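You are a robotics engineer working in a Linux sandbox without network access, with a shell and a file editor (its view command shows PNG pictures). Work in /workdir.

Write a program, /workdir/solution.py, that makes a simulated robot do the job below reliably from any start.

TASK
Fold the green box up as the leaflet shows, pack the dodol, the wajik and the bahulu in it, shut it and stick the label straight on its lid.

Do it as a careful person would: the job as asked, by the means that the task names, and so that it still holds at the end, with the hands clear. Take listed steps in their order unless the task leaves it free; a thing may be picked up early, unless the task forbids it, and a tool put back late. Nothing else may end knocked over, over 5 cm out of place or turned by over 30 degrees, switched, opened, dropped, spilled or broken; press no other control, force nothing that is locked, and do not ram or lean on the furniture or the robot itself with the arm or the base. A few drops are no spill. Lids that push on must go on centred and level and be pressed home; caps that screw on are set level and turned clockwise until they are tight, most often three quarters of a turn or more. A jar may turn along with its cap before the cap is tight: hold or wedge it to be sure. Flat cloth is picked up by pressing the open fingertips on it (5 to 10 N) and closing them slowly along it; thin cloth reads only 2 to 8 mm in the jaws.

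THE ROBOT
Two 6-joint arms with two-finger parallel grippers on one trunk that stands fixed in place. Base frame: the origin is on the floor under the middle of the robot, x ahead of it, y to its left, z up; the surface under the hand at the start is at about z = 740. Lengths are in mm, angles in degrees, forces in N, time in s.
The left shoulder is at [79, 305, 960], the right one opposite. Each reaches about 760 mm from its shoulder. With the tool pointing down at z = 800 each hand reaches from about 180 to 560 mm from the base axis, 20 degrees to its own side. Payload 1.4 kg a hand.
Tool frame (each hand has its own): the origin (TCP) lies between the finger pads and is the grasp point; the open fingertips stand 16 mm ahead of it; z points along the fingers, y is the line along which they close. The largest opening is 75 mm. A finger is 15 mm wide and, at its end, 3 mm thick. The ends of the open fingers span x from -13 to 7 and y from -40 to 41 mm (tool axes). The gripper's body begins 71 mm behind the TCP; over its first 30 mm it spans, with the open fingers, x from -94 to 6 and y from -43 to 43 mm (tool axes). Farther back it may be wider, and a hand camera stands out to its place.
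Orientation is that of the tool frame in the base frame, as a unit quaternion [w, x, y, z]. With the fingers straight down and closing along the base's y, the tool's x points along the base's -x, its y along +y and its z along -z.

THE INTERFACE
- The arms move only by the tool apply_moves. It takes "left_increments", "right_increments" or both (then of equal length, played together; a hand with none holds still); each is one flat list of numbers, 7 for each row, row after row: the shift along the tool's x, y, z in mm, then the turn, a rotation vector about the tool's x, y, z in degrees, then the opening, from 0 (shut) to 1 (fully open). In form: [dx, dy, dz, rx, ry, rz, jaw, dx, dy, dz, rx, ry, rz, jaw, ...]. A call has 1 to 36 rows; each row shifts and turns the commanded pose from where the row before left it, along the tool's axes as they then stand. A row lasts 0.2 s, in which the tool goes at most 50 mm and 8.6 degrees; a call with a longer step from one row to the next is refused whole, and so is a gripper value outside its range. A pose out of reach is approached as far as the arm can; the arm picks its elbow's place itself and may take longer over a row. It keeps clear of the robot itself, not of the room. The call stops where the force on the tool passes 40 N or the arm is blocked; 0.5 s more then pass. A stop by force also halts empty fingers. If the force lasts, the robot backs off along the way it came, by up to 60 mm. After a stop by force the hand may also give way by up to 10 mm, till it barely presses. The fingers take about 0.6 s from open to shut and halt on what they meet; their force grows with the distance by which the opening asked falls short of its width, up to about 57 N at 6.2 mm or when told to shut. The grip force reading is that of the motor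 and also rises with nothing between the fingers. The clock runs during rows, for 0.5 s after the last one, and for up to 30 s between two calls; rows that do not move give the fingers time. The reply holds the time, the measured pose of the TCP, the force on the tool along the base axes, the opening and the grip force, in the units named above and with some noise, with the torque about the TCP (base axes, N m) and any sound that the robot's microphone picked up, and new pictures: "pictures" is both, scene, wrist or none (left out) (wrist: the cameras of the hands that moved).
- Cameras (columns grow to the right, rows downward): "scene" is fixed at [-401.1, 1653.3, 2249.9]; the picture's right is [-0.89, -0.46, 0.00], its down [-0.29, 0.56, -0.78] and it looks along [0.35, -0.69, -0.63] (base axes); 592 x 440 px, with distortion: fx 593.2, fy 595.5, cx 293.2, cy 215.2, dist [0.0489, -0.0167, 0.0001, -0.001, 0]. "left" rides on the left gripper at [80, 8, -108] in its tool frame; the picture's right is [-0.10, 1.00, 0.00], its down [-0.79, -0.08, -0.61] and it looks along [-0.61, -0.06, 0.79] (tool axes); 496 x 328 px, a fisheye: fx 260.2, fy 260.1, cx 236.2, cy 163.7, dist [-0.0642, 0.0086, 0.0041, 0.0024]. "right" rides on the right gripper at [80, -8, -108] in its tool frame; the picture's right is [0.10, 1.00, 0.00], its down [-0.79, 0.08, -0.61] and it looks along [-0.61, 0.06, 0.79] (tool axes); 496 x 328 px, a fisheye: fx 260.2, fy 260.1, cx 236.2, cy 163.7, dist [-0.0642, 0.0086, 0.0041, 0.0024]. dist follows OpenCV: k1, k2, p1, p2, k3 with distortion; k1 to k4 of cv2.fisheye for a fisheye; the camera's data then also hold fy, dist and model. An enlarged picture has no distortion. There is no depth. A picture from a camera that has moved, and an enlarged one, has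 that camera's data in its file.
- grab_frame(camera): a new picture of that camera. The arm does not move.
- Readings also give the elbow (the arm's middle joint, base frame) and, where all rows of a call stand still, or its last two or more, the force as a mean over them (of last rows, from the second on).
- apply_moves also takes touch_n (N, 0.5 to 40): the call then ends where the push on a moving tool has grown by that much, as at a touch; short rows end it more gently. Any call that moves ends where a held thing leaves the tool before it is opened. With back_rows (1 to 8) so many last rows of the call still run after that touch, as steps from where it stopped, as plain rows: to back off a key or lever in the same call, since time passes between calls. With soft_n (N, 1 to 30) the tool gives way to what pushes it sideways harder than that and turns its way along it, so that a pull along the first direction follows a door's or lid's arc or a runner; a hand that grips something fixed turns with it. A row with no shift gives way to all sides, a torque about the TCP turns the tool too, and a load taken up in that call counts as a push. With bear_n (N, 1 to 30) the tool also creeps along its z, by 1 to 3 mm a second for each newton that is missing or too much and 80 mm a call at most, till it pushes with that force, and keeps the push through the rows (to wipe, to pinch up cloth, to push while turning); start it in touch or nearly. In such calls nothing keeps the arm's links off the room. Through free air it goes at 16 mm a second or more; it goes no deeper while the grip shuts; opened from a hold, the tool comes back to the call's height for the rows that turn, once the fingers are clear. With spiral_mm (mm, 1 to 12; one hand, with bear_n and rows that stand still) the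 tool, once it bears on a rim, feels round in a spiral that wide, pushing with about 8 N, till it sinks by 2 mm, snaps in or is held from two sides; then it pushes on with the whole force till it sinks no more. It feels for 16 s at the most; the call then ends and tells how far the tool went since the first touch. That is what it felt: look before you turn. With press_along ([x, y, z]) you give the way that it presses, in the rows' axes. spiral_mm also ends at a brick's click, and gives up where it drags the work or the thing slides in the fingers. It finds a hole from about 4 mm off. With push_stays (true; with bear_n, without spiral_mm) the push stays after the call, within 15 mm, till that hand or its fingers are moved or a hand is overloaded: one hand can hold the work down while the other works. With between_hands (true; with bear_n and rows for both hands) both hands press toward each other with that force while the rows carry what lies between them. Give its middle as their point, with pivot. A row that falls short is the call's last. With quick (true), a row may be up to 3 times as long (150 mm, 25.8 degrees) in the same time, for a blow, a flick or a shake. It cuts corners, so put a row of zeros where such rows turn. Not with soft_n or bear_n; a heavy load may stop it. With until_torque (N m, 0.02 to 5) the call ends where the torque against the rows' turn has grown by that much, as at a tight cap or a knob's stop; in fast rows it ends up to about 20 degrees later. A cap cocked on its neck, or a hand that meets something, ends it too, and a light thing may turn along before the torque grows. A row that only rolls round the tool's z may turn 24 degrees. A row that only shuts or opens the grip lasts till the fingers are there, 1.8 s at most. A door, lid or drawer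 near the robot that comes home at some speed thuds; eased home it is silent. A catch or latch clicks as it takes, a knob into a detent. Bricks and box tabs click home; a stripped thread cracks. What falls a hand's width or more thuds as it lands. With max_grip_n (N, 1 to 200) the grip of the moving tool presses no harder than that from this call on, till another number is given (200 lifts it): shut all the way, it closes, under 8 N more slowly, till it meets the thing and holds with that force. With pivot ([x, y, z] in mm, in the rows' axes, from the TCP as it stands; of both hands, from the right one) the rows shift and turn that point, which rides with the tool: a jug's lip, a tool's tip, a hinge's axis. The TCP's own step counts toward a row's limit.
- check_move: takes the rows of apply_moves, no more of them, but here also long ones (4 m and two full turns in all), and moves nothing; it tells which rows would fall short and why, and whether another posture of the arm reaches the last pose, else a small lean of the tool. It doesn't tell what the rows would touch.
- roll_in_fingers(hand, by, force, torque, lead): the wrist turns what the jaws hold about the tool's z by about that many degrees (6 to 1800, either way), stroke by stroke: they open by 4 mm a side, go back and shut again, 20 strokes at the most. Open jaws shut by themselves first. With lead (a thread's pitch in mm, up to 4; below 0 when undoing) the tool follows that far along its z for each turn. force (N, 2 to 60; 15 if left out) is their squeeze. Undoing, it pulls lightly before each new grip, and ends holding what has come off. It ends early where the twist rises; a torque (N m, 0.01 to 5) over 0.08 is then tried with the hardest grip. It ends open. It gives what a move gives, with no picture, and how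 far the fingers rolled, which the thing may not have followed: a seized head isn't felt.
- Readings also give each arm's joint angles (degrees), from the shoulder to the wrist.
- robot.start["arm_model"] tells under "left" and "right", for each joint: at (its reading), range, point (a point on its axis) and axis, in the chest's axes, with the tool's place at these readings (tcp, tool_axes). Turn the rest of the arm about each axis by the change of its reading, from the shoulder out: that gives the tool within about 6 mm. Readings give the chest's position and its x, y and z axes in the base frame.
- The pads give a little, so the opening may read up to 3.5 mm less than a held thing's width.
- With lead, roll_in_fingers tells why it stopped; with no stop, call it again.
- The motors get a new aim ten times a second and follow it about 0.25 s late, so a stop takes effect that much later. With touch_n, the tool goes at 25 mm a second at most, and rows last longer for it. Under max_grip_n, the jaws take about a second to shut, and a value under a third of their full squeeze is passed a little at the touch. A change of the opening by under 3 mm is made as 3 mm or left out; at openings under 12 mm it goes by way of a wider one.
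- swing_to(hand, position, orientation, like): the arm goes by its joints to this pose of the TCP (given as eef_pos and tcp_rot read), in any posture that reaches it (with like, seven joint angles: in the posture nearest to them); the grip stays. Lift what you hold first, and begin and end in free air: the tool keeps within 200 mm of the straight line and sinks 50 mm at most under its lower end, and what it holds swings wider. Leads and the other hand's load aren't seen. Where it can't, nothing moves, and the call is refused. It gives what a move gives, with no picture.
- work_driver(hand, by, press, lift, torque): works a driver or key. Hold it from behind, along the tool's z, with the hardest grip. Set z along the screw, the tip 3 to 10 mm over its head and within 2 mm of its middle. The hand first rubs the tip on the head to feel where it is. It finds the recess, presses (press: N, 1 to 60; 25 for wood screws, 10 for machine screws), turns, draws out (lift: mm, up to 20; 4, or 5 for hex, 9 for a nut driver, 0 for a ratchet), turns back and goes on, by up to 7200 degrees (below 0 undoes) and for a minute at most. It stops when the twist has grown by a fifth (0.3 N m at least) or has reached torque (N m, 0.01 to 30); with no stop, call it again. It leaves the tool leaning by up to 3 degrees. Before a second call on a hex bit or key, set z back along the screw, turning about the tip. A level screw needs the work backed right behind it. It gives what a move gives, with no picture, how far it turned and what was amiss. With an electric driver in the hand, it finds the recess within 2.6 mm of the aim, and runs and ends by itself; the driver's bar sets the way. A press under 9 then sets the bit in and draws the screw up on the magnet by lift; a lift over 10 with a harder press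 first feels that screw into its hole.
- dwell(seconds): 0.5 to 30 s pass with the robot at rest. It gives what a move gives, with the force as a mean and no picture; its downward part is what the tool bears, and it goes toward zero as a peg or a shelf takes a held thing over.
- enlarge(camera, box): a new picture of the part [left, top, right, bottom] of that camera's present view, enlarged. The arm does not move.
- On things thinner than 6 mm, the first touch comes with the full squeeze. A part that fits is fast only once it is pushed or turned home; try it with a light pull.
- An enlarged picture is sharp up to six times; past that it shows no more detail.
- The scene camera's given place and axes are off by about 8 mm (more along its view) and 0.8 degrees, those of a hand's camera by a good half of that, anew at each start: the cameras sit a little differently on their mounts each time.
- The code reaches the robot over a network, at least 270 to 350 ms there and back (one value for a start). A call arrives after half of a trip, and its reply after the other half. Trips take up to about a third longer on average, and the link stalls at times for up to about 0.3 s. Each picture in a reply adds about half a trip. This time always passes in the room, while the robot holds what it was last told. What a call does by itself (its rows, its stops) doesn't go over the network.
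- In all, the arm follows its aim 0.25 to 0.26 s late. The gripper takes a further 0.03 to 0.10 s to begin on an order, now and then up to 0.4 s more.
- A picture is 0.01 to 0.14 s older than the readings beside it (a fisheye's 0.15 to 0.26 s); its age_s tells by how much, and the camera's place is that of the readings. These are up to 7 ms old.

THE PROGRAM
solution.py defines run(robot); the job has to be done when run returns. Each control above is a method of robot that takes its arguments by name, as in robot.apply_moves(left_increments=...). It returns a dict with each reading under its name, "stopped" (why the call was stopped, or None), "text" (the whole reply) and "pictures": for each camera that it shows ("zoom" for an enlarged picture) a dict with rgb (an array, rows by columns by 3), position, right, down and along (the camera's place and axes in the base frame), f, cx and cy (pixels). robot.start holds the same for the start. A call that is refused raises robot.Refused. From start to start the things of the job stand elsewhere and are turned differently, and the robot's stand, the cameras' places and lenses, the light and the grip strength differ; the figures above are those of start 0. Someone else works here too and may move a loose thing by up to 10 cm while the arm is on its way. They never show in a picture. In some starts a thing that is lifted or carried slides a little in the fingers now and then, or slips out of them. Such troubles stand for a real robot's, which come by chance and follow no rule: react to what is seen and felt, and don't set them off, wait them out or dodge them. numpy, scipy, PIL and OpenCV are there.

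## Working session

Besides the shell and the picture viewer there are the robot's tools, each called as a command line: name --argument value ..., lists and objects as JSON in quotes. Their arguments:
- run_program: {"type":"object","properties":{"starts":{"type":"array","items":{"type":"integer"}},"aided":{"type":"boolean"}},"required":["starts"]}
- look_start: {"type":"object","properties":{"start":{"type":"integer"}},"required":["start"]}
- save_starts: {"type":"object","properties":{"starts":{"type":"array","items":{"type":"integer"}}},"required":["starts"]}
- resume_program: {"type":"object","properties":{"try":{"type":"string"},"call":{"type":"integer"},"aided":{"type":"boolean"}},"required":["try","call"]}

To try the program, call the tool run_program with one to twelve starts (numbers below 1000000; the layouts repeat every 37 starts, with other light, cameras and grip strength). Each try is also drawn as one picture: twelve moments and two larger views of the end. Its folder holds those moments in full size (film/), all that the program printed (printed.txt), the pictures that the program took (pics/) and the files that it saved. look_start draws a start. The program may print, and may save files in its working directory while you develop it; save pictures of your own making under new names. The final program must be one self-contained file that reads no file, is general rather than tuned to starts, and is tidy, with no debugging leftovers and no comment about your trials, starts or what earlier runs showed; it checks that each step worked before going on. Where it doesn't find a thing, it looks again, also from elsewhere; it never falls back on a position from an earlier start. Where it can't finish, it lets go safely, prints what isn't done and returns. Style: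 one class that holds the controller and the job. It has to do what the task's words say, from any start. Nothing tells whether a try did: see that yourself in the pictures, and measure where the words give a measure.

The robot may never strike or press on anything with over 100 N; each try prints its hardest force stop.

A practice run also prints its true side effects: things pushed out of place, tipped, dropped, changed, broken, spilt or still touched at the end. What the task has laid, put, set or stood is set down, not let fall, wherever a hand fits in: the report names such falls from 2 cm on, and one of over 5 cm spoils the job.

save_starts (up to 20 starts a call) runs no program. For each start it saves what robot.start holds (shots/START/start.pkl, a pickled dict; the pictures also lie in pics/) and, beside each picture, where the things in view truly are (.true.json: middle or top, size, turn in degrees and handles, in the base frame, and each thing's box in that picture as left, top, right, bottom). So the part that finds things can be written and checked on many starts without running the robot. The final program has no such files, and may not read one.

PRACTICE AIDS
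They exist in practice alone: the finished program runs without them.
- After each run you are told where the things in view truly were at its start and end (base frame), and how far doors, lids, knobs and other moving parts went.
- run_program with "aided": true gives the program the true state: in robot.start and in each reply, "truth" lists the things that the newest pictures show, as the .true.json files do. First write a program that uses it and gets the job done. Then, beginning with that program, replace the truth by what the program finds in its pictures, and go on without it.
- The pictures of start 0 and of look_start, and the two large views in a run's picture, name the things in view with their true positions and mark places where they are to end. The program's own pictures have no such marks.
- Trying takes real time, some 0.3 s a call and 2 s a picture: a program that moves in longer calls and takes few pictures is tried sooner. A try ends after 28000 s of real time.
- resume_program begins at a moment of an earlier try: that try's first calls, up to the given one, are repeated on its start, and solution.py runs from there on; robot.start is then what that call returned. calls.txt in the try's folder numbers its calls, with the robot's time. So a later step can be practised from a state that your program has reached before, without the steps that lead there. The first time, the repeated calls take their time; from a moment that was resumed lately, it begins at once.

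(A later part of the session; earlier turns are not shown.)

run_program --starts '[9,0,2,4,5,6,7,8]' --aided true

```text
start 9: the program ran to its end; ended at 0 s after 0 calls; force stops 0; side effects: none; picture: runs/021_start9/film.png
truly, at the start (base frame, mm): green box middle [311.0, 24.0, 741.0], turned -86.0 degrees; dodol middle [483.0, 202.0, 749.0], turned -97.0 degrees; green box inside top [315.0, 25.0, 743.0], turned -86.0 degrees; wajik middle [446.0, 346.0, 749.0], turned 127.0 degrees; bahulu middle [280.0, 440.0, 749.0], turned -47.0 degrees; label middle [361.0, -349.0, 815.0], turned -69.0 degrees; green box right front ear middle [234.0, -99.0, 741.0], turned to -0.0 degrees (shut 90.0, open 0.0); green box right outer wall middle [319.0, -105.0, 741.0], turned to -0.0 degrees (shut 90.0, open 0.0); green box front wall middle [226.0, 19.0, 741.0], turned to 0.0 degrees (shut 90.0, open 0.0); green box right wall top middle [321.0, -140.0, 741.0], turned to 0.0 degrees (shut 90.0, open 0.0); green box left inner wall middle [299.0, 223.0, 741.0], turned to 0.0 degrees (shut 90.0, open 0.0); green box right inner wall middle [323.0, -174.0, 741.0], turned to 0.0 degrees (shut 90.0, open 0.0); green box right back ear middle [402.0, -89.0, 741.0], turned to 0.0 degrees (shut 90.0, open 0.0); green box left wall top middle [301.0, 189.0, 741.0], turned to 0.0 degrees (shut 90.0, open 0.0); green box back wall middle [396.0, 30.0, 741.0], turned to -0.0 degrees (shut 90.0, open 0.0); green box left outer wall middle [303.0, 154.0, 741.0], turned to -0.0 degrees (shut 90.0, open 0.0)
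truly, at the end (base frame, mm): green box middle [311.0, 24.0, 741.0], turned -86.0 degrees; dodol middle [483.0, 202.0, 749.0], turned -97.0 degrees; green box inside top [315.0, 25.0, 743.0], turned -86.0 degrees; wajik middle [446.0, 346.0, 749.0], turned 127.0 degrees; bahulu middle [280.0, 440.0, 749.0], turned -47.0 degrees; label middle [361.0, -349.0, 815.0], turned -69.0 degrees; green box right front ear middle [234.0, -99.0, 741.0], turned to -0.0 degrees (shut 90.0, open 0.0); green box right outer wall middle [319.0, -105.0, 741.0], turned to -0.0 degrees (shut 90.0, open 0.0); green box front wall middle [226.0, 19.0, 741.0], turned to 0.0 degrees (shut 90.0, open 0.0); green box right wall top middle [321.0, -140.0, 741.0], turned to 0.0 degrees (shut 90.0, open 0.0); green box left inner wall middle [299.0, 223.0, 741.0], turned to 0.0 degrees (shut 90.0, open 0.0); green box right inner wall middle [323.0, -174.0, 741.0], turned to 0.0 degrees (shut 90.0, open 0.0); green box right back ear middle [402.0, -89.0, 741.0], turned to 0.0 degrees (shut 90.0, open 0.0); green box left wall top middle [301.0, 189.0, 741.0], turned to 0.0 degrees (shut 90.0, open 0.0); green box back wall middle [396.0, 30.0, 741.0], turned to -0.0 degrees (shut 90.0, open 0.0); green box left outer wall middle [303.0, 154.0, 741.0], turned to -0.0 degrees (shut 90.0, open 0.0)
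truly, parts that move: green box right front ear turns from 90 (shut) to 0 (open) degrees: -0 at the start, -0 to -0 on the way, -0 at the end; green box right outer wall turns from 90 (shut) to 0 (open) degrees: -0 at the start, -0 to -0 on the way, -0 at the end; green box front wall turns from 90 (shut) to 0 (open) degrees: 0 at the start, 0 to 0 on the way, 0 at the end; green box right wall top turns from 90 (shut) to 0 (open) degrees: 0 at the start, 0 to 0 on the way, 0 at the end; green box left inner wall turns from 90 (shut) to 0 (open) degrees: 0 at the start, 0 to 0 on the way, 0 at the end; green box right inner wall turns from 90 (shut) to 0 (open) degrees: 0 at the start, 0 to 0 on the way, 0 at the end; green box right back ear turns from 90 (shut) to 0 (open) degrees: 0 at the start, 0 to 0 on the way, 0 at the end; green box left wall top turns from 90 (shut) to 0 (open) degrees: 0 at the start, 0 to 0 on the way, 0 at the end

start 0: the program ran to its end; ended at 0 s after 0 calls; force stops 0; side effects: none; picture: runs/021_start0/film.png
truly, at the start (base frame, mm): green box middle [363.0, 128.0, 741.0], turned -136.0 degrees; dodol middle [545.0, 493.0, 749.0], turned -83.0 degrees; green box inside top [366.0, 125.0, 743.0], turned -136.0 degrees; wajik middle [359.0, 400.0, 749.0], turned -155.0 degrees; bahulu middle [269.0, 335.0, 749.0], turned -15.0 degrees; label middle [366.0, -204.0, 815.0], turned -61.0 degrees; green box right outer wall middle [270.0, 37.0, 741.0], turned to -0.0 degrees (shut 90.0, open 0.0); green box right wall top middle [245.0, 13.0, 741.0], turned to 0.0 degrees (shut 90.0, open 0.0); green box right inner wall middle [221.0, -11.0, 741.0], turned to 0.0 degrees (shut 90.0, open 0.0);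 green box right back ear middle [337.0, -15.0, 741.0], turned to 0.0 degrees (shut 90.0, open 0.0); green box right front ear middle [219.0, 105.0, 741.0], turned to -0.0 degrees (shut 90.0, open 0.0); green box left front ear middle [390.0, 271.0, 741.0], turned to -0.0 degrees (shut 90.0, open 0.0); green box right lid wing middle [403.0, -71.0, 741.0], turned to 0.0 degrees (shut 90.0, open 0.0); green box back wall middle [423.0, 66.0, 741.0], turned to -0.0 degrees (shut 90.0, open 0.0); green box front wall middle [304.0, 189.0, 741.0], turned to 0.0 degrees (shut 90.0, open 0.0); green box left wall top middle [481.0, 243.0, 741.0], turned to 0.0 degrees (shut 90.0, open 0.0)
truly, at the end (base frame, mm): green box middle [363.0, 128.0, 741.0], turned -136.0 degrees; dodol middle [545.0, 493.0, 749.0], turned -83.0 degrees; green box inside top [366.0, 125.0, 743.0], turned -136.0 degrees; wajik middle [359.0, 400.0, 749.0], turned -155.0 degrees; bahulu middle [269.0, 335.0, 749.0], turned -15.0 degrees; label middle [366.0, -204.0, 815.0], turned -61.0 degrees; green box right outer wall middle [270.0, 37.0, 741.0], turned to -0.0 degrees (shut 90.0, open 0.0); green box right wall top middle [245.0, 13.0, 741.0], turned to 0.0 degrees (shut 90.0, open 0.0); green box right inner wall middle [221.0, -11.0, 741.0], turned to 0.0 degrees (shut 90.0, open 0.0); green box right back ear middle [337.0, -15.0, 741.0], turned to 0.0 degrees (shut 90.0, open 0.0); green box right front ear middle [219.0, 105.0, 741.0], turned to -0.0 degrees (shut 90.0, open 0.0); green box left front ear middle [390.0, 271.0, 741.0], turned to -0.0 degrees (shut 90.0, open 0.0); green box right lid wing middle [403.0, -71.0, 741.0], turned to 0.0 degrees (shut 90.0, open 0.0); green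 box back wall middle [423.0, 66.0, 741.0], turned to -0.0 degrees (shut 90.0, open 0.0); green box front wall middle [304.0, 189.0, 741.0], turned to 0.0 degrees (shut 90.0, open 0.0); green box left wall top middle [481.0, 243.0, 741.0], turned to 0.0 degrees (shut 90.0, open 0.0)
truly, parts that move: green box right outer wall turns from 90 (shut) to 0 (open) degrees: -0 at the start, -0 to -0 on the way, -0 at the end; green box right wall top turns from 90 (shut) to 0 (open) degrees: 0 at the start, 0 to 0 on the way, 0 at the end; green box right inner wall turns from 90 (shut) to 0 (open) degrees: 0 at the start, 0 to 0 on the way, 0 at the end; green box right back ear turns from 90 (shut) to 0 (open) degrees: 0 at the start, 0 to 0 on the way, 0 at the end; green box right front ear turns from 90 (shut) to 0 (open) degrees: -0 at the start, -0 to -0 on the way, -0 at the end; green box left front ear turns from 90 (shut) to 0 (open) degrees: -0 at the start, -0 to -0 on the way, -0 at the end; green box right lid wing turns from 90 (shut) to 0 (open) degrees: 0 at the start, 0 to 0 on the way, 0 at the end; green box back wall turns from 90 (shut) to 0 (open) degrees: -0 at the start, -0 to -0 on the way, -0 at the end

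start 2: the program ran to its end; ended at 0 s after 0 calls; force stops 0; side effects: none; picture: runs/021_start2/film.png
truly, at the start (base frame, mm): green box middle [368.0, -205.0, 741.0], turned -57.0 degrees; dodol middle [448.0, 173.0, 749.0], turned 96.0 degrees; green box inside top [371.0, -202.0, 743.0], turned -57.0 degrees; wajik middle [352.0, 300.0, 749.0], turned -130.0 degrees; bahulu middle [301.0, 168.0, 749.0], turned 129.0 degrees; label middle [506.0, -430.0, 815.0], turned -124.0 degrees; green box front wall middle [297.0, -252.0, 741.0], turned to 0.0 degrees (shut 90.0, open 0.0); green box back wall middle [440.0, -157.0, 741.0], turned to -0.0 degrees (shut 90.0, open 0.0); green box left front ear middle [232.0, -152.0, 741.0], turned to -0.0 degrees (shut 90.0, open 0.0); green box left outer wall middle [296.0, -96.0, 741.0], turned to -0.0 degrees (shut 90.0, open 0.0); green box right front ear middle [363.0, -350.0, 741.0], turned to -0.0 degrees (shut 90.0, open 0.0); green box right outer wall middle [440.0, -313.0, 741.0], turned to -0.0 degrees (shut 90.0, open 0.0); green box left wall top middle [277.0, -67.0, 741.0], turned to 0.0 degrees (shut 90.0, open 0.0); green box left inner wall middle [258.0, -39.0, 741.0], turned to 0.0 degrees (shut 90.0, open 0.0); green box left back ear middle [373.0, -59.0, 741.0], turned to 0.0 degrees (shut 90.0, open 0.0); green box right back ear middle [504.0, -257.0, 741.0], turned to 0.0 degrees (shut 90.0, open 0.0)
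truly, at the end (base frame, mm): green box middle [368.0, -205.0, 741.0], turned -57.0 degrees; dodol middle [448.0, 173.0, 749.0], turned 96.0 degrees; green box inside top [371.0, -202.0, 743.0], turned -57.0 degrees; wajik middle [352.0, 300.0, 749.0], turned -130.0 degrees; bahulu middle [301.0, 168.0, 749.0], turned 129.0 degrees; label middle [506.0, -430.0, 815.0], turned -124.0 degrees; green box front wall middle [297.0, -252.0, 741.0], turned to 0.0 degrees (shut 90.0, open 0.0); green box back wall middle [440.0, -157.0, 741.0], turned to -0.0 degrees (shut 90.0, open 0.0); green box left front ear middle [232.0, -152.0, 741.0], turned to -0.0 degrees (shut 90.0, open 0.0); green box left outer wall middle [296.0, -96.0, 741.0], turned to -0.0 degrees (shut 90.0, open 0.0); green box right front ear middle [363.0, -350.0, 741.0], turned to -0.0 degrees (shut 90.0, open 0.0); green box right outer wall middle [440.0, -313.0, 741.0], turned to -0.0 degrees (shut 90.0, open 0.0); green box left wall top middle [277.0, -67.0, 741.0], turned to 0.0 degrees (shut 90.0, open 0.0); green box left inner wall middle [258.0, -39.0, 741.0], turned to 0.0 degrees (shut 90.0, open 0.0); green box left back ear middle [373.0, -59.0, 741.0], turned to 0.0 degrees (shut 90.0, open 0.0); green box right back ear middle [504.0, -257.0, 741.0], turned to 0.0 degrees (shut 90.0, open 0.0)
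truly, parts that move: green box front wall turns from 90 (shut) to 0 (open) degrees: 0 at the start, 0 to 0 on the way, 0 at the end; green box back wall turns from 90 (shut) to 0 (open) degrees: -0 at the start, -0 to -0 on the way, -0 at the end; green box left front ear turns from 90 (shut) to 0 (open) degrees: -0 at the start, -0 to -0 on the way, -0 at the end; green box left outer wall turns from 90 (shut) to 0 (open) degrees: -0 at the start, -0 to -0 on the way, -0 at the end; green box right front ear turns from 90 (shut) to 0 (open) degrees: -0 at the start, -0 to -0 on the way, -0 at the end; green box right outer wall turns from 90 (shut) to 0 (open) degrees: -0 at the start, -0 to -0 on the way, -0 at the end; green box left wall top turns from 90 (shut) to 0 (open) degrees: 0 at the start, 0 to 0 on the way, 0 at the end; green box left inner wall turns from 90 (shut) to 0 (open) degrees: 0 at the start, 0 to 0 on the way, 0 at the end

start 4: the program ran to its end; ended at 0 s after 0 calls; force stops 0; side effects: none; picture: runs/021_start4/film.png
truly, at the start (base frame, mm): green box middle [366.0, -59.0, 741.0], turned -118.0 degrees; dodol middle [441.0, 276.0, 749.0], turned -58.0 degrees; green box inside top [370.0, -61.0, 743.0], turned -118.0 degrees; wajik middle [244.0, 259.0, 749.0], turned -40.0 degrees; bahulu middle [591.0, 73.0, 749.0], turned 77.0 degrees; label middle [532.0, -352.0, 815.0], turned -72.0 degrees; green box left front ear middle [348.0, 85.0, 741.0], turned to -0.0 degrees (shut 90.0, open 0.0); green box right back ear middle [385.0, -204.0, 741.0], turned to 0.0 degrees (shut 90.0, open 0.0); green box right outer wall middle [305.0, -174.0, 741.0], turned to -0.0 degrees (shut 90.0, open 0.0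); green box right wall top middle [289.0, -205.0, 741.0], turned to 0.0 degrees (shut 90.0, open 0.0); green box right inner wall middle [273.0, -235.0, 741.0], turned to 0.0 degrees (shut 90.0, open 0.0); green box back wall middle [442.0, -100.0, 741.0], turned to -0.0 degrees (shut 90.0, open 0.0); green box left outer wall middle [427.0, 55.0, 741.0], turned to -0.0 degrees (shut 90.0, open 0.0); green box right lid wing middle [464.0, -236.0, 741.0], turned to 0.0 degrees (shut 90.0, open 0.0); green box left wall top middle [444.0, 86.0, 741.0], turned to 0.0 degrees (shut 90.0, open 0.0); green box right front ear middle [236.0, -125.0, 741.0], turned to -0.0 degrees (shut 90.0, open 0.0)
truly, at the end (base frame, mm): green box middle [366.0, -59.0, 741.0], turned -118.0 degrees; dodol middle [441.0, 276.0, 749.0], turned -58.0 degrees; green box inside top [370.0, -61.0, 743.0], turned -118.0 degrees; wajik middle [244.0, 259.0, 749.0], turned -40.0 degrees; bahulu middle [591.0, 73.0, 749.0], turned 77.0 degrees; label middle [532.0, -352.0, 815.0], turned -72.0 degrees; green box left front ear middle [348.0, 85.0, 741.0], turned to -0.0 degrees (shut 90.0, open 0.0); green box right back ear middle [385.0, -204.0, 741.0], turned to 0.0 degrees (shut 90.0, open 0.0); green box right outer wall middle [305.0, -174.0, 741.0], turned to -0.0 degrees (shut 90.0, open 0.0); green box right wall top middle [289.0, -205.0, 741.0], turned to 0.0 degrees (shut 90.0, open 0.0); green box right inner wall middle [273.0, -235.0, 741.0], turned to 0.0 degrees (shut 90.0, open 0.0); green box back wall middle [442.0, -100.0, 741.0], turned to -0.0 degrees (shut 90.0, open 0.0); green box left outer wall middle [427.0, 55.0, 741.0], turned to -0.0 degrees (shut 90.0, open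 0.0); green box right lid wing middle [464.0, -236.0, 741.0], turned to 0.0 degrees (shut 90.0, open 0.0); green box left wall top middle [444.0, 86.0, 741.0], turned to 0.0 degrees (shut 90.0, open 0.0); green box right front ear middle [236.0, -125.0, 741.0], turned to -0.0 degrees (shut 90.0, open 0.0)
truly, parts that move: green box left front ear turns from 90 (shut) to 0 (open) degrees: -0 at the start, -0 to -0 on the way, -0 at the end; green box right back ear turns from 90 (shut) to 0 (open) degrees: 0 at the start, 0 to 0 on the way, 0 at the end; green box right outer wall turns from 90 (shut) to 0 (open) degrees: -0 at the start, -0 to -0 on the way, -0 at the end; green box right wall top turns from 90 (shut) to 0 (open) degrees: 0 at the start, 0 to 0 on the way, 0 at the end; green box right inner wall turns from 90 (shut) to 0 (open) degrees: 0 at the start, 0 to 0 on the way, 0 at the end; green box back wall turns from 90 (shut) to 0 (open) degrees: -0 at the start, -0 to -0 on the way, -0 at the end; green box left outer wall turns from 90 (shut) to 0 (open) degrees: -0 at the start, -0 to -0 on the way, -0 at the end; green box right lid wing turns from 90 (shut) to 0 (open) degrees: 0 at the start, 0 to 0 on the way, 0 at the end

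start 5: the program ran to its end; ended at 0 s after 0 calls; force stops 0; side effects: none; picture: runs/021_start5/film.png
truly, at the start (base frame, mm): green box middle [461.0, 50.0, 741.0], turned 141.0 degrees; dodol middle [574.0, 288.0, 749.0], turned 101.0 degrees; green box inside top [458.0, 47.0, 743.0], turned 141.0 degrees; wajik middle [310.0, 352.0, 749.0], turned 12.0 degrees; bahulu middle [222.0, 249.0, 749.0], turned -156.0 degrees; label middle [351.0, -298.0, 815.0], turned -94.0 degrees; green box right lid wing middle [269.0, -14.0, 741.0], turned to 0.0 degrees (shut 90.0, open 0.0); green box right inner wall middle [305.0, 174.0, 741.0], turned to 0.0 degrees (shut 90.0, open 0.0); green box right wall top middle [332.0, 153.0, 741.0], turned to 0.0 degrees (shut 90.0, open 0.0); green box lid middle [355.0, -82.0, 741.0], turned to -0.0 degrees (shut 90.0, open 0.0); green box tuck flap middle [305.0, -145.0, 741.0], turned to -0.0 degrees (shut 90.0, open 0.0); green box right back ear middle [316.0, 58.0, 741.0], turned to 0.0 degrees (shut 90.0, open 0.0); green box right front ear middle [420.0, 190.0, 741.0], turned to -0.0 degrees (shut 90.0, open 0.0); green box right outer wall middle [359.0, 131.0, 741.0], turned to -0.0 degrees (shut 90.0, open 0.0); green box back wall middle [408.0, -17.0, 741.0], turned to -0.0 degrees (shut 90.0, open 0.0); green box left lid wing middle [441.0, -151.0, 741.0], turned to 0.0 degrees (shut 90.0, open 0.0)
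truly, at the end (base frame, mm): green box middle [461.0, 50.0, 741.0], turned 141.0 degrees; dodol middle [574.0, 288.0, 749.0], turned 101.0 degrees; green box inside top [458.0, 47.0, 743.0], turned 141.0 degrees; wajik middle [310.0, 352.0, 749.0], turned 12.0 degrees; bahulu middle [222.0, 249.0, 749.0], turned -156.0 degrees; label middle [351.0, -298.0, 815.0], turned -94.0 degrees; green box right lid wing middle [269.0, -14.0, 741.0], turned to 0.0 degrees (shut 90.0, open 0.0); green box right inner wall middle [305.0, 174.0, 741.0], turned to 0.0 degrees (shut 90.0, open 0.0); green box right wall top middle [332.0, 153.0, 741.0], turned to 0.0 degrees (shut 90.0, open 0.0); green box lid middle [355.0, -82.0, 741.0], turned to -0.0 degrees (shut 90.0, open 0.0); green box tuck flap middle [305.0, -145.0, 741.0], turned to -0.0 degrees (shut 90.0, open 0.0); green box right back ear middle [316.0, 58.0, 741.0], turned to 0.0 degrees (shut 90.0, open 0.0); green box right front ear middle [420.0, 190.0, 741.0], turned to -0.0 degrees (shut 90.0, open 0.0); green box right outer wall middle [359.0, 131.0, 741.0], turned to -0.0 degrees (shut 90.0, open 0.0); green box back wall middle [408.0, -17.0, 741.0], turned to -0.0 degrees (shut 90.0, open 0.0); green box left lid wing middle [441.0, -151.0, 741.0], turned to 0.0 degrees (shut 90.0, open 0.0)
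truly, parts that move: green box right lid wing turns from 90 (shut) to 0 (open) degrees: 0 at the start, 0 to 0 on the way, 0 at the end; green box right inner wall turns from 90 (shut) to 0 (open) degrees: 0 at the start, 0 to 0 on the way, 0 at the end; green box right wall top turns from 90 (shut) to 0 (open) degrees: 0 at the start, 0 to 0 on the way, 0 at the end; green box lid turns from 90 (shut) to 0 (open) degrees: -0 at the start, -0 to -0 on the way, -0 at the end; green box tuck flap turns from 90 (shut) to 0 (open) degrees: -0 at the start, -0 to -0 on the way, -0 at the end; green box right back ear turns from 90 (shut) to 0 (open) degrees: 0 at the start, 0 to 0 on the way, 0 at the end; green box right front ear turns from 90 (shut) to 0 (open) degrees: -0 at the start, -0 to -0 on the way, -0 at the end; green box right outer wall turns from 90 (shut) to 0 (open) degrees: -0 at the start, -0 to -0 on the way, -0 at the end

start 6: the program ran to its end; ended at 0 s after 0 calls; force stops 0; side effects: none; picture: runs/021_start6/film.png
truly, at the start (base frame, mm): green box middle [251.0, -17.0, 741.0], turned -112.0 degrees; dodol middle [228.0, 349.0, 749.0], turned 73.0 degrees; green box inside top [255.0, -19.0, 743.0], turned -112.0 degrees; wajik middle [493.0, 248.0, 749.0], turned -53.0 degrees; bahulu middle [380.0, 325.0, 749.0], turned -139.0 degrees; label middle [304.0, -338.0, 815.0], turned -89.0 degrees; green box back wall middle [331.0, -49.0, 741.0], turned to -0.0 degrees (shut 90.0, open 0.0); green box left inner wall middle [325.0, 168.0, 741.0], turned to 0.0 degrees (shut 90.0, open 0.0); green box right back ear middle [285.0, -159.0, 741.0], turned to 0.0 degrees (shut 90.0, open 0.0); green box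 lid middle [409.0, -80.0, 741.0], turned to -0.0 degrees (shut 90.0, open 0.0); green box right lid wing middle [368.0, -182.0, 741.0], turned to 0.0 degrees (shut 90.0, open 0.0); green box left wall top middle [312.0, 136.0, 741.0], turned to 0.0 degrees (shut 90.0, open 0.0); green box right outer wall middle [203.0, -138.0, 741.0], turned to -0.0 degrees (shut 90.0, open 0.0); green box left outer wall middle [299.0, 103.0, 741.0], turned to -0.0 degrees (shut 90.0, open 0.0); green box tuck flap middle [483.0, -110.0, 741.0], turned to -0.0 degrees (shut 90.0, open 0.0); green box right wall top middle [190.0, -170.0, 741.0], turned to 0.0 degrees (shut 90.0, open 0.0)
truly, at the end (base frame, mm): green box middle [251.0, -17.0, 741.0], turned -112.0 degrees; dodol middle [228.0, 349.0, 749.0], turned 73.0 degrees; green box inside top [255.0, -19.0, 743.0], turned -112.0 degrees; wajik middle [493.0, 248.0, 749.0], turned -53.0 degrees; bahulu middle [380.0, 325.0, 749.0], turned -139.0 degrees; label middle [304.0, -338.0, 815.0], turned -89.0 degrees; green box back wall middle [331.0, -49.0, 741.0], turned to -0.0 degrees (shut 90.0, open 0.0); green box left inner wall middle [325.0, 168.0, 741.0], turned to 0.0 degrees (shut 90.0, open 0.0); green box right back ear middle [285.0, -159.0, 741.0], turned to 0.0 degrees (shut 90.0, open 0.0); green box lid middle [409.0, -80.0, 741.0], turned to -0.0 degrees (shut 90.0, open 0.0); green box right lid wing middle [368.0, -182.0, 741.0], turned to 0.0 degrees (shut 90.0, open 0.0); green box left wall top middle [312.0, 136.0, 741.0], turned to 0.0 degrees (shut 90.0, open 0.0); green box right outer wall middle [203.0, -138.0, 741.0], turned to -0.0 degrees (shut 90.0, open 0.0); green box left outer wall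 middle [299.0, 103.0, 741.0], turned to -0.0 degrees (shut 90.0, open 0.0); green box tuck flap middle [483.0, -110.0, 741.0], turned to -0.0 degrees (shut 90.0, open 0.0); green box right wall top middle [190.0, -170.0, 741.0], turned to 0.0 degrees (shut 90.0, open 0.0)
truly, parts that move: green box back wall turns from 90 (shut) to 0 (open) degrees: -0 at the start, -0 to -0 on the way, -0 at the end; green box left inner wall turns from 90 (shut) to 0 (open) degrees: 0 at the start, 0 to 0 on the way, 0 at the end; green box right back ear turns from 90 (shut) to 0 (open) degrees: 0 at the start, 0 to 0 on the way, 0 at the end; green box lid turns from 90 (shut) to 0 (open) degrees: -0 at the start, -0 to -0 on the way, -0 at the end; green box right lid wing turns from 90 (shut) to 0 (open) degrees: 0 at the start, 0 to 0 on the way, 0 at the end; green box left wall top turns from 90 (shut) to 0 (open) degrees: 0 at the start, 0 to 0 on the way, 0 at the end; green box right outer wall turns from 90 (shut) to 0 (open) degrees: -0 at the start, -0 to -0 on the way, -0 at the end; green box left outer wall turns from 90 (shut) to 0 (open) degrees: -0 at the start, -0 to -0 on the way, -0 at the end

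start 7: the program ran to its end; ended at 0 s after 0 calls; force stops 0; side effects: none; picture: runs/021_start7/film.png
truly, at the start (base frame, mm): green box middle [438.0, -87.0, 741.0], turned -5.0 degrees; dodol middle [251.0, 119.0, 749.0], turned -156.0 degrees; green box inside top [438.0, -83.0, 743.0], turned -5.0 degrees; wajik middle [406.0, 273.0, 749.0], turned -165.0 degrees; bahulu middle [267.0, 279.0, 749.0], turned 99.0 degrees; label middle [509.0, -365.0, 815.0], turned -96.0 degrees; green box left lid wing middle [342.0, 91.0, 741.0], turned to 0.0 degrees (shut 90.0, open 0.0); green box tuck flap middle [459.0, 162.0, 741.0], turned to -0.0 degrees (shut 90.0, open 0.0); green box left front ear middle [313.0, -161.0, 741.0], turned to -0.0 degrees (shut 90.0, open 0.0); green box left outer wall middle [308.0, -76.0, 741.0], turned to -0.0 degrees (shut 90.0, open 0.0); green box left wall top middle [274.0, -73.0, 741.0], turned to 0.0 degrees (shut 90.0, open 0.0); green box lid middle [452.0, 82.0, 741.0], turned to -0.0 degrees (shut 90.0, open 0.0); green box left inner wall middle [240.0, -70.0, 741.0], turned to 0.0 degrees (shut 90.0, open 0.0); green box front wall middle [431.0, -172.0, 741.0], turned to 0.0 degrees (shut 90.0, open 0.0); green box left back ear middle [327.0, 7.0, 741.0], turned to 0.0 degrees (shut 90.0, open 0.0); green box back wall middle [445.0, -2.0, 741.0], turned to -0.0 degrees (shut 90.0, open 0.0)
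truly, at the end (base frame, mm): green box middle [438.0, -87.0, 741.0], turned -5.0 degrees; dodol middle [251.0, 119.0, 749.0], turned -156.0 degrees; green box inside top [438.0, -83.0, 743.0], turned -5.0 degrees; wajik middle [406.0, 273.0, 749.0], turned -165.0 degrees; bahulu middle [267.0, 279.0, 749.0], turned 99.0 degrees; label middle [509.0, -365.0, 815.0], turned -96.0 degrees; green box left lid wing middle [342.0, 91.0, 741.0], turned to 0.0 degrees (shut 90.0, open 0.0); green box tuck flap middle [459.0, 162.0, 741.0], turned to -0.0 degrees (shut 90.0, open 0.0); green box left front ear middle [313.0, -161.0, 741.0], turned to -0.0 degrees (shut 90.0, open 0.0); green box left outer wall middle [308.0, -76.0, 741.0], turned to -0.0 degrees (shut 90.0, open 0.0); green box left wall top middle [274.0, -73.0, 741.0], turned to 0.0 degrees (shut 90.0, open 0.0); green box lid middle [452.0, 82.0, 741.0], turned to -0.0 degrees (shut 90.0, open 0.0); green box left inner wall middle [240.0, -70.0, 741.0], turned to 0.0 degrees (shut 90.0, open 0.0); green box front wall middle [431.0, -172.0, 741.0], turned to 0.0 degrees (shut 90.0, open 0.0); green box left back ear middle [327.0, 7.0, 741.0], turned to 0.0 degrees (shut 90.0, open 0.0); green box back wall middle [445.0, -2.0, 741.0], turned to -0.0 degrees (shut 90.0, open 0.0)
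truly, parts that move: green box left lid wing turns from 90 (shut) to 0 (open) degrees: 0 at the start, 0 to 0 on the way, 0 at the end; green box tuck flap turns from 90 (shut) to 0 (open) degrees: -0 at the start, -0 to -0 on the way, -0 at the end; green box left front ear turns from 90 (shut) to 0 (open) degrees: -0 at the start, -0 to -0 on the way, -0 at the end; green box left outer wall turns from 90 (shut) to 0 (open) degrees: -0 at the start, -0 to -0 on the way, -0 at the end; green box left wall top turns from 90 (shut) to 0 (open) degrees: 0 at the start, 0 to 0 on the way, 0 at the end; green box lid turns from 90 (shut) to 0 (open) degrees: -0 at the start, -0 to -0 on the way, -0 at the end; green box left inner wall turns from 90 (shut) to 0 (open) degrees: 0 at the start, 0 to 0 on the way, 0 at the end; green box front wall turns from 90 (shut) to 0 (open) degrees: 0 at the start, 0 to 0 on the way, 0 at the end

start 8: the program ran to its end; ended at 0 s after 0 calls; force stops 0; side effects: none; picture: runs/021_start8/film.png
truly, at the start (base frame, mm): green box middle [349.0, -46.0, 741.0], turned -103.0 degrees; dodol middle [472.0, 275.0, 749.0], turned -50.0 degrees; green box inside top [353.0, -47.0, 743.0], turned -103.0 degrees; wajik middle [443.0, 404.0, 749.0], turned 6.0 degrees; bahulu middle [268.0, 157.0, 749.0], turned 124.0 degrees; label middle [525.0, -305.0, 815.0], turned -103.0 degrees; green box front wall middle [266.0, -27.0, 741.0], turned to 0.0 degrees (shut 90.0, open 0.0); green box right outer wall middle [321.0, -173.0, 741.0], turned to -0.0 degrees (shut 90.0, open 0.0); green box right front ear middle [241.0, -143.0, 741.0], turned to -0.0 degrees (shut 90.0, open 0.0); green box back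 wall middle [433.0, -65.0, 741.0], turned to -0.0 degrees (shut 90.0, open 0.0); green box right wall top middle [313.0, -207.0, 741.0], turned to 0.0 degrees (shut 90.0, open 0.0); green box right back ear middle [405.0, -180.0, 741.0], turned to 0.0 degrees (shut 90.0, open 0.0); green box right inner wall middle [306.0, -240.0, 741.0], turned to 0.0 degrees (shut 90.0, open 0.0); green box left front ear middle [293.0, 89.0, 741.0], turned to -0.0 degrees (shut 90.0, open 0.0); green box left outer wall middle [378.0, 81.0, 741.0], turned to -0.0 degrees (shut 90.0, open 0.0); green box left inner wall middle [393.0, 149.0, 741.0], turned to 0.0 degrees (shut 90.0, open 0.0)
truly, at the end (base frame, mm): green box middle [349.0, -46.0, 741.0], turned -103.0 degrees; dodol middle [472.0, 275.0, 749.0], turned -50.0 degrees; green box inside top [353.0, -47.0, 743.0], turned -103.0 degrees; wajik middle [443.0, 404.0, 749.0], turned 6.0 degrees; bahulu middle [268.0, 157.0, 749.0], turned 124.0 degrees; label middle [525.0, -305.0, 815.0], turned -103.0 degrees; green box front wall middle [266.0, -27.0, 741.0], turned to 0.0 degrees (shut 90.0, open 0.0); green box right outer wall middle [321.0, -173.0, 741.0], turned to -0.0 degrees (shut 90.0, open 0.0); green box right front ear middle [241.0, -143.0, 741.0], turned to -0.0 degrees (shut 90.0, open 0.0); green box back wall middle [433.0, -65.0, 741.0], turned to -0.0 degrees (shut 90.0, open 0.0); green box right wall top middle [313.0, -207.0, 741.0], turned to 0.0 degrees (shut 90.0, open 0.0); green box right back ear middle [405.0, -180.0, 741.0], turned to 0.0 degrees (shut 90.0, open 0.0); green box right inner wall middle [306.0, -240.0, 741.0], turned to 0.0 degrees (shut 90.0, open 0.0); green box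 left front ear middle [293.0, 89.0, 741.0], turned to -0.0 degrees (shut 90.0, open 0.0); green box left outer wall middle [378.0, 81.0, 741.0], turned to -0.0 degrees (shut 90.0, open 0.0); green box left inner wall middle [393.0, 149.0, 741.0], turned to 0.0 degrees (shut 90.0, open 0.0)
truly, parts that move: green box front wall turns from 90 (shut) to 0 (open) degrees: 0 at the start, 0 to 0 on the way, 0 at the end; green box right outer wall turns from 90 (shut) to 0 (open) degrees: -0 at the start, -0 to -0 on the way, -0 at the end; green box right front ear turns from 90 (shut) to 0 (open) degrees: -0 at the start, -0 to -0 on the way, -0 at the end; green box back wall turns from 90 (shut) to 0 (open) degrees: -0 at the start, -0 to -0 on the way, -0 at the end; green box right wall top turns from 90 (shut) to 0 (open) degrees: 0 at the start, 0 to 0 on the way, 0 at the end; green box right back ear turns from 90 (shut) to 0 (open) degrees: 0 at the start, 0 to 0 on the way, 0 at the end; green box right inner wall turns from 90 (shut) to 0 (open) degrees: 0 at the start, 0 to 0 on the way, 0 at the end; green box left front ear turns from 90 (shut) to 0 (open) degrees: -0 at the start, -0 to -0 on the way, -0 at the end
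```

```bash
cd /workdir && cat runs/021_start9/out.txt | tail -20
```

```text
Traceback (most recent call last):
  File "solution.py", line 1659, in run
    try: experiment(p)
         ~~~~~~~~~~^^^
  File "solution.py", line 1699, in experiment
    if not first: start_up(p)
                  ~~~~~~~~^^^
  File "solution.py", line 1688, in start_up
    if hasattr(p.robot.r, 'err'): a.mean[12:18] = a.learnt[12:18] = p.robot.r.err[h][12:18] + p.random.normal(0, 1, 6) * np.repeat((.08, .5), 3); a.weight[12:18, 12:18] = np.diag(np.repeat((.1, .6), 3) ** -2.)
                                                                    ~~~~~~~~~~~~~^^^
TypeError: 'function' object is not subscriptable
```

```bash
cd /workdir && sed -i "s/hasattr(p.robot.r, 'err')/'err' in vars(p.robot.r)/" ex/x2.py && ./mk.sh x2 && cat > t3.py <<'E'
from dry import *
for n in range(27):
    st=pickle.load(open(f'shots/{n}/start.pkl','rb')); p=Packer(SimpleNamespace(start=st))
    T={t['name']:t for f in glob.glob(f'shots/{n}/pics/*.true.json') for t in json.load(open(f))['things']}
    o=''; t=time.time()
    for h in HANDS:
        v=p.prepare(h,st['pictures'][h]); m=p.fit_mount(v); f=p.look(h,view=v)
        o+=f" {h[0]} {int(m)} "+('NONE' if f is None else f"{f.hits} {f.share:.2f} {wrap(p.box_places[-1]-np.r_[T['green box']['centre'][:2],T['green box']['yaw']])}")
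    print(n,o,'%.1fs'%(time.time()-t))
E
python3 t3.py; ./sm.sh sim/out/run_start9/out.txt sim/out/run_start0/out.txt | cut -c1-150
```

```text
0  l 1 295 0.91 [-5. -1.  0.] r 1 303 0.96 [-8.  2. -1.] 0.6s
1  l 1 289 0.86 [-4. -1.  0.] r 1 297 0.93 [-1. -1.  2.] 0.5s
2  l 1 380 0.97 [12. -7.  0.] r 1 315 0.89 [-3. -7. -1.] 0.5s
3  l 1 212 0.86 [-10. -12.  -2.] r 1 277 0.85 [-3. -6. -1.] 0.4s
4  l 1 339 0.96 [ 0. -2. -1.] r 1 292 0.91 [ 0. -0. -1.] 0.5s
5  l 1 338 0.98 [-0. -5. -1.] r 1 296 0.77 [-0. -2. -0.] 0.5s
6  l 1 275 0.95 [ 20. -14.   7.] r 1 248 0.98 [-9. -7.  2.] 0.4s
7  l 1 327 0.95 [9. 5. 3.] r 1 382 0.97 [-5. -1.  1.] 0.5s
8  l 1 375 0.97 [-12.  -9.  -5.] r 1 284 0.91 [ 6. -3. -2.] 0.4s
9  l 1 364 0.93 [14. -6. -1.] r 1 367 0.90 [ 3. -7. -2.] 0.5s
10  l 1 300 0.88 [-9. -2.  1.] r 1 270 0.90 [-5.  2.  1.] 0.5s
11  l 1 236 0.98 [3. 1. 0.] r 1 294 0.90 [-1.  1. -0.] 0.4s
12  l 1 272 0.97 [-21.   0.  -1.] r 1 207 0.81 [-5.  6.  2.] 0.4s
13  l 1 277 0.96 [-3. -2.  0.] r 1 326 0.96 [2. 2. 1.] 0.4s
14  l 1 235 0.90 [ 2. -3.  1.] r 1 282 0.87 [3. 3. 1.] 0.4s
15  l 1 296 0.95 [2. 3. 3.] r 1 322 0.87 [1. 3. 2.] 0.5s
16  l 1 360 0.96 [ 5. -8. -0.] r 1 251 0.83 [ 7. -9. -0.] 0.5s
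17  l 1 375 0.91 [ 5. 12.  5.] r 1 287 0.90 [-12.   1.   1.] 0.5s
18  l 1 352 0.93 [-18. -13.  -5.] r 1 219 0.73 [ 5. -1. -2.] 0.5s
19  l 1 341 0.95 [-19.  -0.  -1.] r 1 373 0.93 [-11.   4.   1.] 0.5s
20  l 1 295 0.88 [-25. -10.  -1.] r 1 251 0.85 [-6. -1.  1.] 0.5s
21  l 1 235 0.92 [-25. -16.  -4.] r 1 328 0.95 [ 1. -7. -1.] 0.5s
22  l 1 233 0.96 [  9. -10.   1.] r 1 362 0.97 [ 1. -7.  0.] 0.5s
23  l 1 312 0.93 [10. -4.  5.] r 1 354 0.92 [-4. -0.  2.] 0.5s
24  l 1 312 0.93 [6. 8. 3.] r 1 363 0.96 [8. 9. 2.] 0.6s
25  l 1 355 0.93 [ 1. -2.  0.] r 1 334 0.95 [-14.  -5.  -2.] 0.6s
26  l 1 242 0.78 [ 2. -7.  0.] r 1 292 0.89 [-10.  -8.  -1.] 0.5s
# sim/out/run_start9/out.txt

89 lever left inner l [315 35. -86] c41 | li=20(19)
103 fold left inner 115 l [316 34 -86] c48 | lt=32(20) li=22(33)
117 lever right inner r [323 10 -86] c55 | lt=30(20) li=21(33) ri=20(20)
131 fold right inner 115 r [323. 11 -86] c62 | lt=29(20) li=21(33) rt=28(21) ri=27(35)
145 lever front r [355 28 -97. ] c69 | front=18(19) lt=29(20) li=21(33) rt=28(21) ri=27(35)
160 fold front 150 r [356 28 -97] c76 | front=86(86) lfe=0(-8) lt=28(20) li=22(33) rfe=-2(-8) rt=27(21) ri=27(35)
204 slide by left inner l [355 28 -97] to [255 8 -97] c85 | lfe=0(-8) lt=25(20) li=28(33) rfe=-2(-8) rt=27(21) ri=27(35)
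217 lever tuck r [257. -10 -96] c91 | tuck=19(19) li=28(33) rfe=-2(-8) rt=27(21) ri=27(35)
233 fold tuck 155 r [257 -10 -96] c99 | tuck=87(90) rfe=-2(-8) rt=27(21) ri=27(35)
265 slide by tuck r [260 -12 -95] to [ 386 32 -175] c108 | front=83(86) tuck=87(90) rfe=-2(-8) rt=27(21) ri=27(35)
281 lever left wing r [ 406 38 -175] c115 | lw=20(19) rt=26(21) ri=27(35)
302 fold left wing 152 r [ 406 38 -175] NONE c125 | li=29(33) lw=24(19) rt=26(21) ri=28(35)
336 fold left wing 152 r [ 382 39 -177] c134 | lw=85(89) rt=25(21) ri=31(35)
369 lever right wing r [ 394 52 -177] c143 | lw=85(89) rt=24(21) ri=29(35) rw=20(19)
384 fold right wing 110 r [ 395. 53 -176] c151 | lw=85(89) ri=28(35) rw=52(55)
398 push right wing r [ 417. 58 -175. ] c160 | front=82(86) li=30(33) ri=32(35) rw=88(87)
433 slide by front l [ 417 56 -173] to [ 390 55 -165] c170 | front=83(86) li=30(33) rt=24(21)
444 back right wing 148 r [ 390 54 -165] c179 | back=3(4) lid=-0(32) ri=32(35)
511 slide by front l [ 368. 122 -172] to [ 388. 62 -172] c196 | front=83(86) li=25(33)
524 back right wing 148 r [ 388 58 -171] !SNAG the left hand has no free way | back=4(4) lid=33(32) lt=25(20) li=29(33)
540 back right wing 148 r [ 387 56 -171] !SNAG the left hand has no free way | back=4(4) lid=34(32) lt=26(20) li=28(33)
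549 back right wing 148 r [ 387 57. -171] !SNAG the left hand has no free way | back=4(4) lid=33(32) lt=26(20) li=28(33) rt=17(21) ri=39(35)
558 back right wing 148 r [ 387 56 -171] !SNAG the left hand has no free way | back=4(4) lid=33(32) lt=27(20) li=27(33) rt=17(21) ri=40(35)
567 slide by front l [ 387 57 -171] to [ 380 55 -163] c228 NONE NONE NONE | front=84(86) lt=27(20) li=27(33) rt=16(21) ri=40(35)
596 back left wing 148 r [374 -17 122] c244 NONE | back=22(23) lid=36(35) lt=26(20) li=28(33) rt=18(21) ri=41(35)
652 back left wing 148 r [396 5 128] c260 | back=24(25) lid=39(37) lt=25(20) li=29(33) ri=40(35)
700 back right wing 148 l [414 18 134] c273 | back=24(25) lid=43(41) lt=26(20) li=29(33) ri=39(35)
748 back right wing 148 l [424 31 125] c287 NONE NONE | back=25(25) lid=43(41) lt=26(20) li=29(33) lw=85(89) rfe=-8(-5) ri=40(35)
821 back right wing 148 l [450 43 116] NONE c307 NONE NONE NONE NONE NONE NONE
# sim/out/run_start0/out.txt

82 lever left inner l [ 370 124 -135] c41 | li=20(19)
98 fold left inner 115 l [ 370 123 -135] c49 | lt=24(23) li=31(31)
111 lever tuck r [ 368 120 -135. ] c56 | tuck=19(19)
129 fold tuck 155 r [ 366 121 -135] c65 | tuck=87(90)
161 lever right inner l [ 375 123 -136] c75 | ri=9(20)
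194 fold right inner 115 l [ 375 123 -136] c90 | tuck=86(90) rt=29(20) ri=24(34)
214 lever front r [ 390 136. -136] c98 | front=18(19) rt=29(20) ri=24(34)
238 fold front 150 r [ 392. 135 -136] c107 | front=84(87) rfe=-0(-10) rt=29(20) ri=24(34)
279 slide by front l [ 394 138 -136] to [412 192 175] c117 | front=84(87) rfe=-0(-10) rt=28(20) ri=23(34)
300 lever left wing l [413 193. 175] c124 | lw=19(19) rt=26(20) ri=26(34)
318 fold left wing 152 r [412 193 175. ] c134 !t=335.6 call 135: right palm touches tuck 0.4 | lw=16(19) rt=25(20) ri=27(34)
359 lever right wing r [386 195 174. ] c143 | rt=23(20) ri=28(34) rw=21(20)
377 fold left wing 152 l [387 194 174. ] c154 | lw=85(88) rt=24(20) ri=30(34)
417 fold right wing 110 r [400 194 173] c164 | lw=84(88) ri=29(34) rw=53(55)
437 push right wing r [425 194 174] c173 | front=84(87) lw=84(88) rt=23(20) ri=30(34) rw=82(83)
474 push right wing r [424. 189. 177] c186 | front=84(87) lw=84(88) rw=86(89)
511 back left wing 148 l [424. 187. 179.] !SNAG the right hand has no free way | front=84(87) back=3(-0) lid=-5(-0)
527 slide by front l [424 188 179] to [ 397 187 -172] c203 | front=84(87)
541 slide by front l [ 410 191 -171] to [ 403 189 -163] c210 | front=84(87)
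553 back left wing 148 l [ 409. 192 -162] !SNAG the right hand has no free way | back=3(-0) lid=-4(-0)
565 back left wing 148 l [ 408. 192 -162] !SNAG the right hand has no free way | back=6(-0) lid=-6(-0)
575 back left wing 148 l [ 410 195 -162] !SNAG the right hand has no free way | back=5(-0) lid=-5(-0)
584 back left wing 148 l [ 410 195 -162] !SNAG the right hand has no free way | back=5(-0) lid=-5(-0)
594 slide by front l [ 410 196 -162] to [ 403 193 -154] c241 | front=84(87) rt=25(20)
609 back left wing 148 l [ 406 198 -153] c250 !t=657.7 call 256: left camera touches left outer 2.4 NONE NONE NONE | back=0(-0) lid=9(37) rt=25(20) rw
696 back left wing 148 l [ 374. 234 -142] c276 | back=-1(-1) lid=37(41) lt=18(23) lw=85(88) ro=-0(3) rt=25(20) rw=85(89)
745 slide by front l [ 349. 263 -134] to [ 354 208 -142] c288 | front=84(87) lt=18(23) li=28(31) ro=-0(3) rt=25(20) rw=85(89)
767 back left wing 148 l [ 347 210 -141] c298 NONE !SNAG the right hand has no free way NONE NONE | back=65(19) lid=-44(42) lt=18(23) li=28(31) ro=-0(
```

```bash
cd /workdir && pkill -f sim/go.py
grep -A8 "=== fold left wing" sim/out/run_start9/out.txt | cut -c1-230 | head -30; python3 sim/film.py 9 "[123,124,125,126,128,129]" "(-30,420,120)" 700
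```

```text
=== fold left wing 152 by right t=302.8 cost -33 along [  0.   0. -10.] box [ 406.7   38.9 -175.9] 
  look right [124] NONE 0.4s
[125] pinch x1.00 t=312.2 | r tip[-84.  183.2  30.8] err[ 3.   2.2 -6.5] F[-14.9  -4.6  -0.5] w0 B377,29,741,-177,0 fw=85.8 lfe=-7.8 liw=33.0 llw=19.4 lwt=19.9 rfe=-7.8 riw=35.1 rwt=20.7 tf=90.3
[126] over x1.00 t=315.0 | r tip[-44.6 187.    5.5] err[ 10.7   6.  -12.8] F[-0.3 -1.5 10.2] w0 B378,29,742,-177,0 fw=85.8 lfe=-7.8 liw=33.0 llw=19.4 lwt=19.9 rfe=-7.8 riw=35.1 rwt=20.7 tf=90.2
[128] back x1.00 t=332.4 | r tip[-81.1 179.9  18.2] err[  5.9  -1.1 -19.1] F[14.6  4.8  0.7] w0 B378,29,741,-177,0 fw=85.8 lfe=-7.8 liw=33.0 llw=19.4 lwt=19.9 rfe=-7.8 riw=35.1 rwt=20.7 tf=90.3
[129] leave x1.00 t=334.6 | r tip[-87.2 178.2  93.4] err[-0.2 -2.8  1.1] F[ 2.8 -0.  -2.8] w34.0 B378,29,741,-177,0 fw=85.8 lfe=-7.8 liw=33.0 llw=19.4 lwt=19.9 rfe=-7.8 riw=35.1 rwt=20.7 tf=90.3
  look right [131] hits 358 0.77 misfit 0 place [ 382.8   39.9 -177.7] NEW li=29(33)~5.5 lw=24(19)~3.6 rt=26(21)~4.4 ri=28(35)~5.2 1.0s
steps 12 0.6s ['fold left wing 152', 'fold left wing 152', 'fold left wing 110', 'fold left wing 110', 'fold left wing 92', 'fold left wing 92']
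=== fold left wing 152 by right t=336.5 cost -32 along [  0.   0. -10.] box [ 382.8   39.9 -177.7] 
  look right [133] hits 257 0.64 misfit 2 place [ 382.9   40.  -177.5]  li=29(33)~8.2 rt=25(21)~4.4 ri=28(35)~5.1 0.4s
[134] pinch x1.00 t=345.0 | r tip[-82.9 181.7  42.3] err[4.5 0.8 8.6] F[-5.9 -2.3  4.3] w2.6 B373,29,742,-177,0 fw=85.8 lfe=-7.9 liw=33.0 llw=89.2 lwt=19.9 rfe=-7.8 riw=35.1 rwt=20.6 tf=90.2
[135] over x1.00 t=347.8 | r tip[-62.  176.7  25.6] err[-3.6 -4.3  9.2] F[0.7 1.1 8. ] w0 B387,44,744,-176,1 fw=86.9 lbe=0.9 lfe=-7.8 liw=32.5 llw=153.2 low=-1.8 lwt=19.3 l=-2.6 rbe=0.5 rfe=-8.0 riw=34.9 rlw=3.1 row=2.0 rwt=20.5 t
[137] back x1.00 t=365.2 | r tip[-99.6 177.6  46.7] err[-12.2  -3.2  13. ] F[12.4  4.3 10.5] w2.8 B390,43,742,-176,0 fw=85.8 lfe=-7.8 liw=33.0 llw=93.2 lwt=19.9 rfe=-7.8 riw=35.1 rwt=20.7 tf=90.2
[138] leave x1.00 t=367.4 | r tip[-88.4 179.6  90. ] err[-0.9 -1.1  1.3] F[ 2.1  0.5 -3.5] w34.0 B389,42,741,-177,0 fw=85.8 lfe=-7.8 liw=33.0 llw=88.9 lwt=19.9 rfe=-7.8 riw=35.1 rwt=20.7 tf=90.3
  look right [140] hits 405 0.75 misfit 1 place [ 394.1   52.8 -177.3] NEW lw=85(89)~0.7 rt=25(21)~4.2 ri=31(35)~4.6 0.2s
steps 13 0.1s ['lever right wing', 'lever right wing', 'lever right wing']
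=== lever right wing by right t=369.5 cost -19 along [-0.5 -1.4 -9.9] box [ 394.1   52.8 -177.3] 
```

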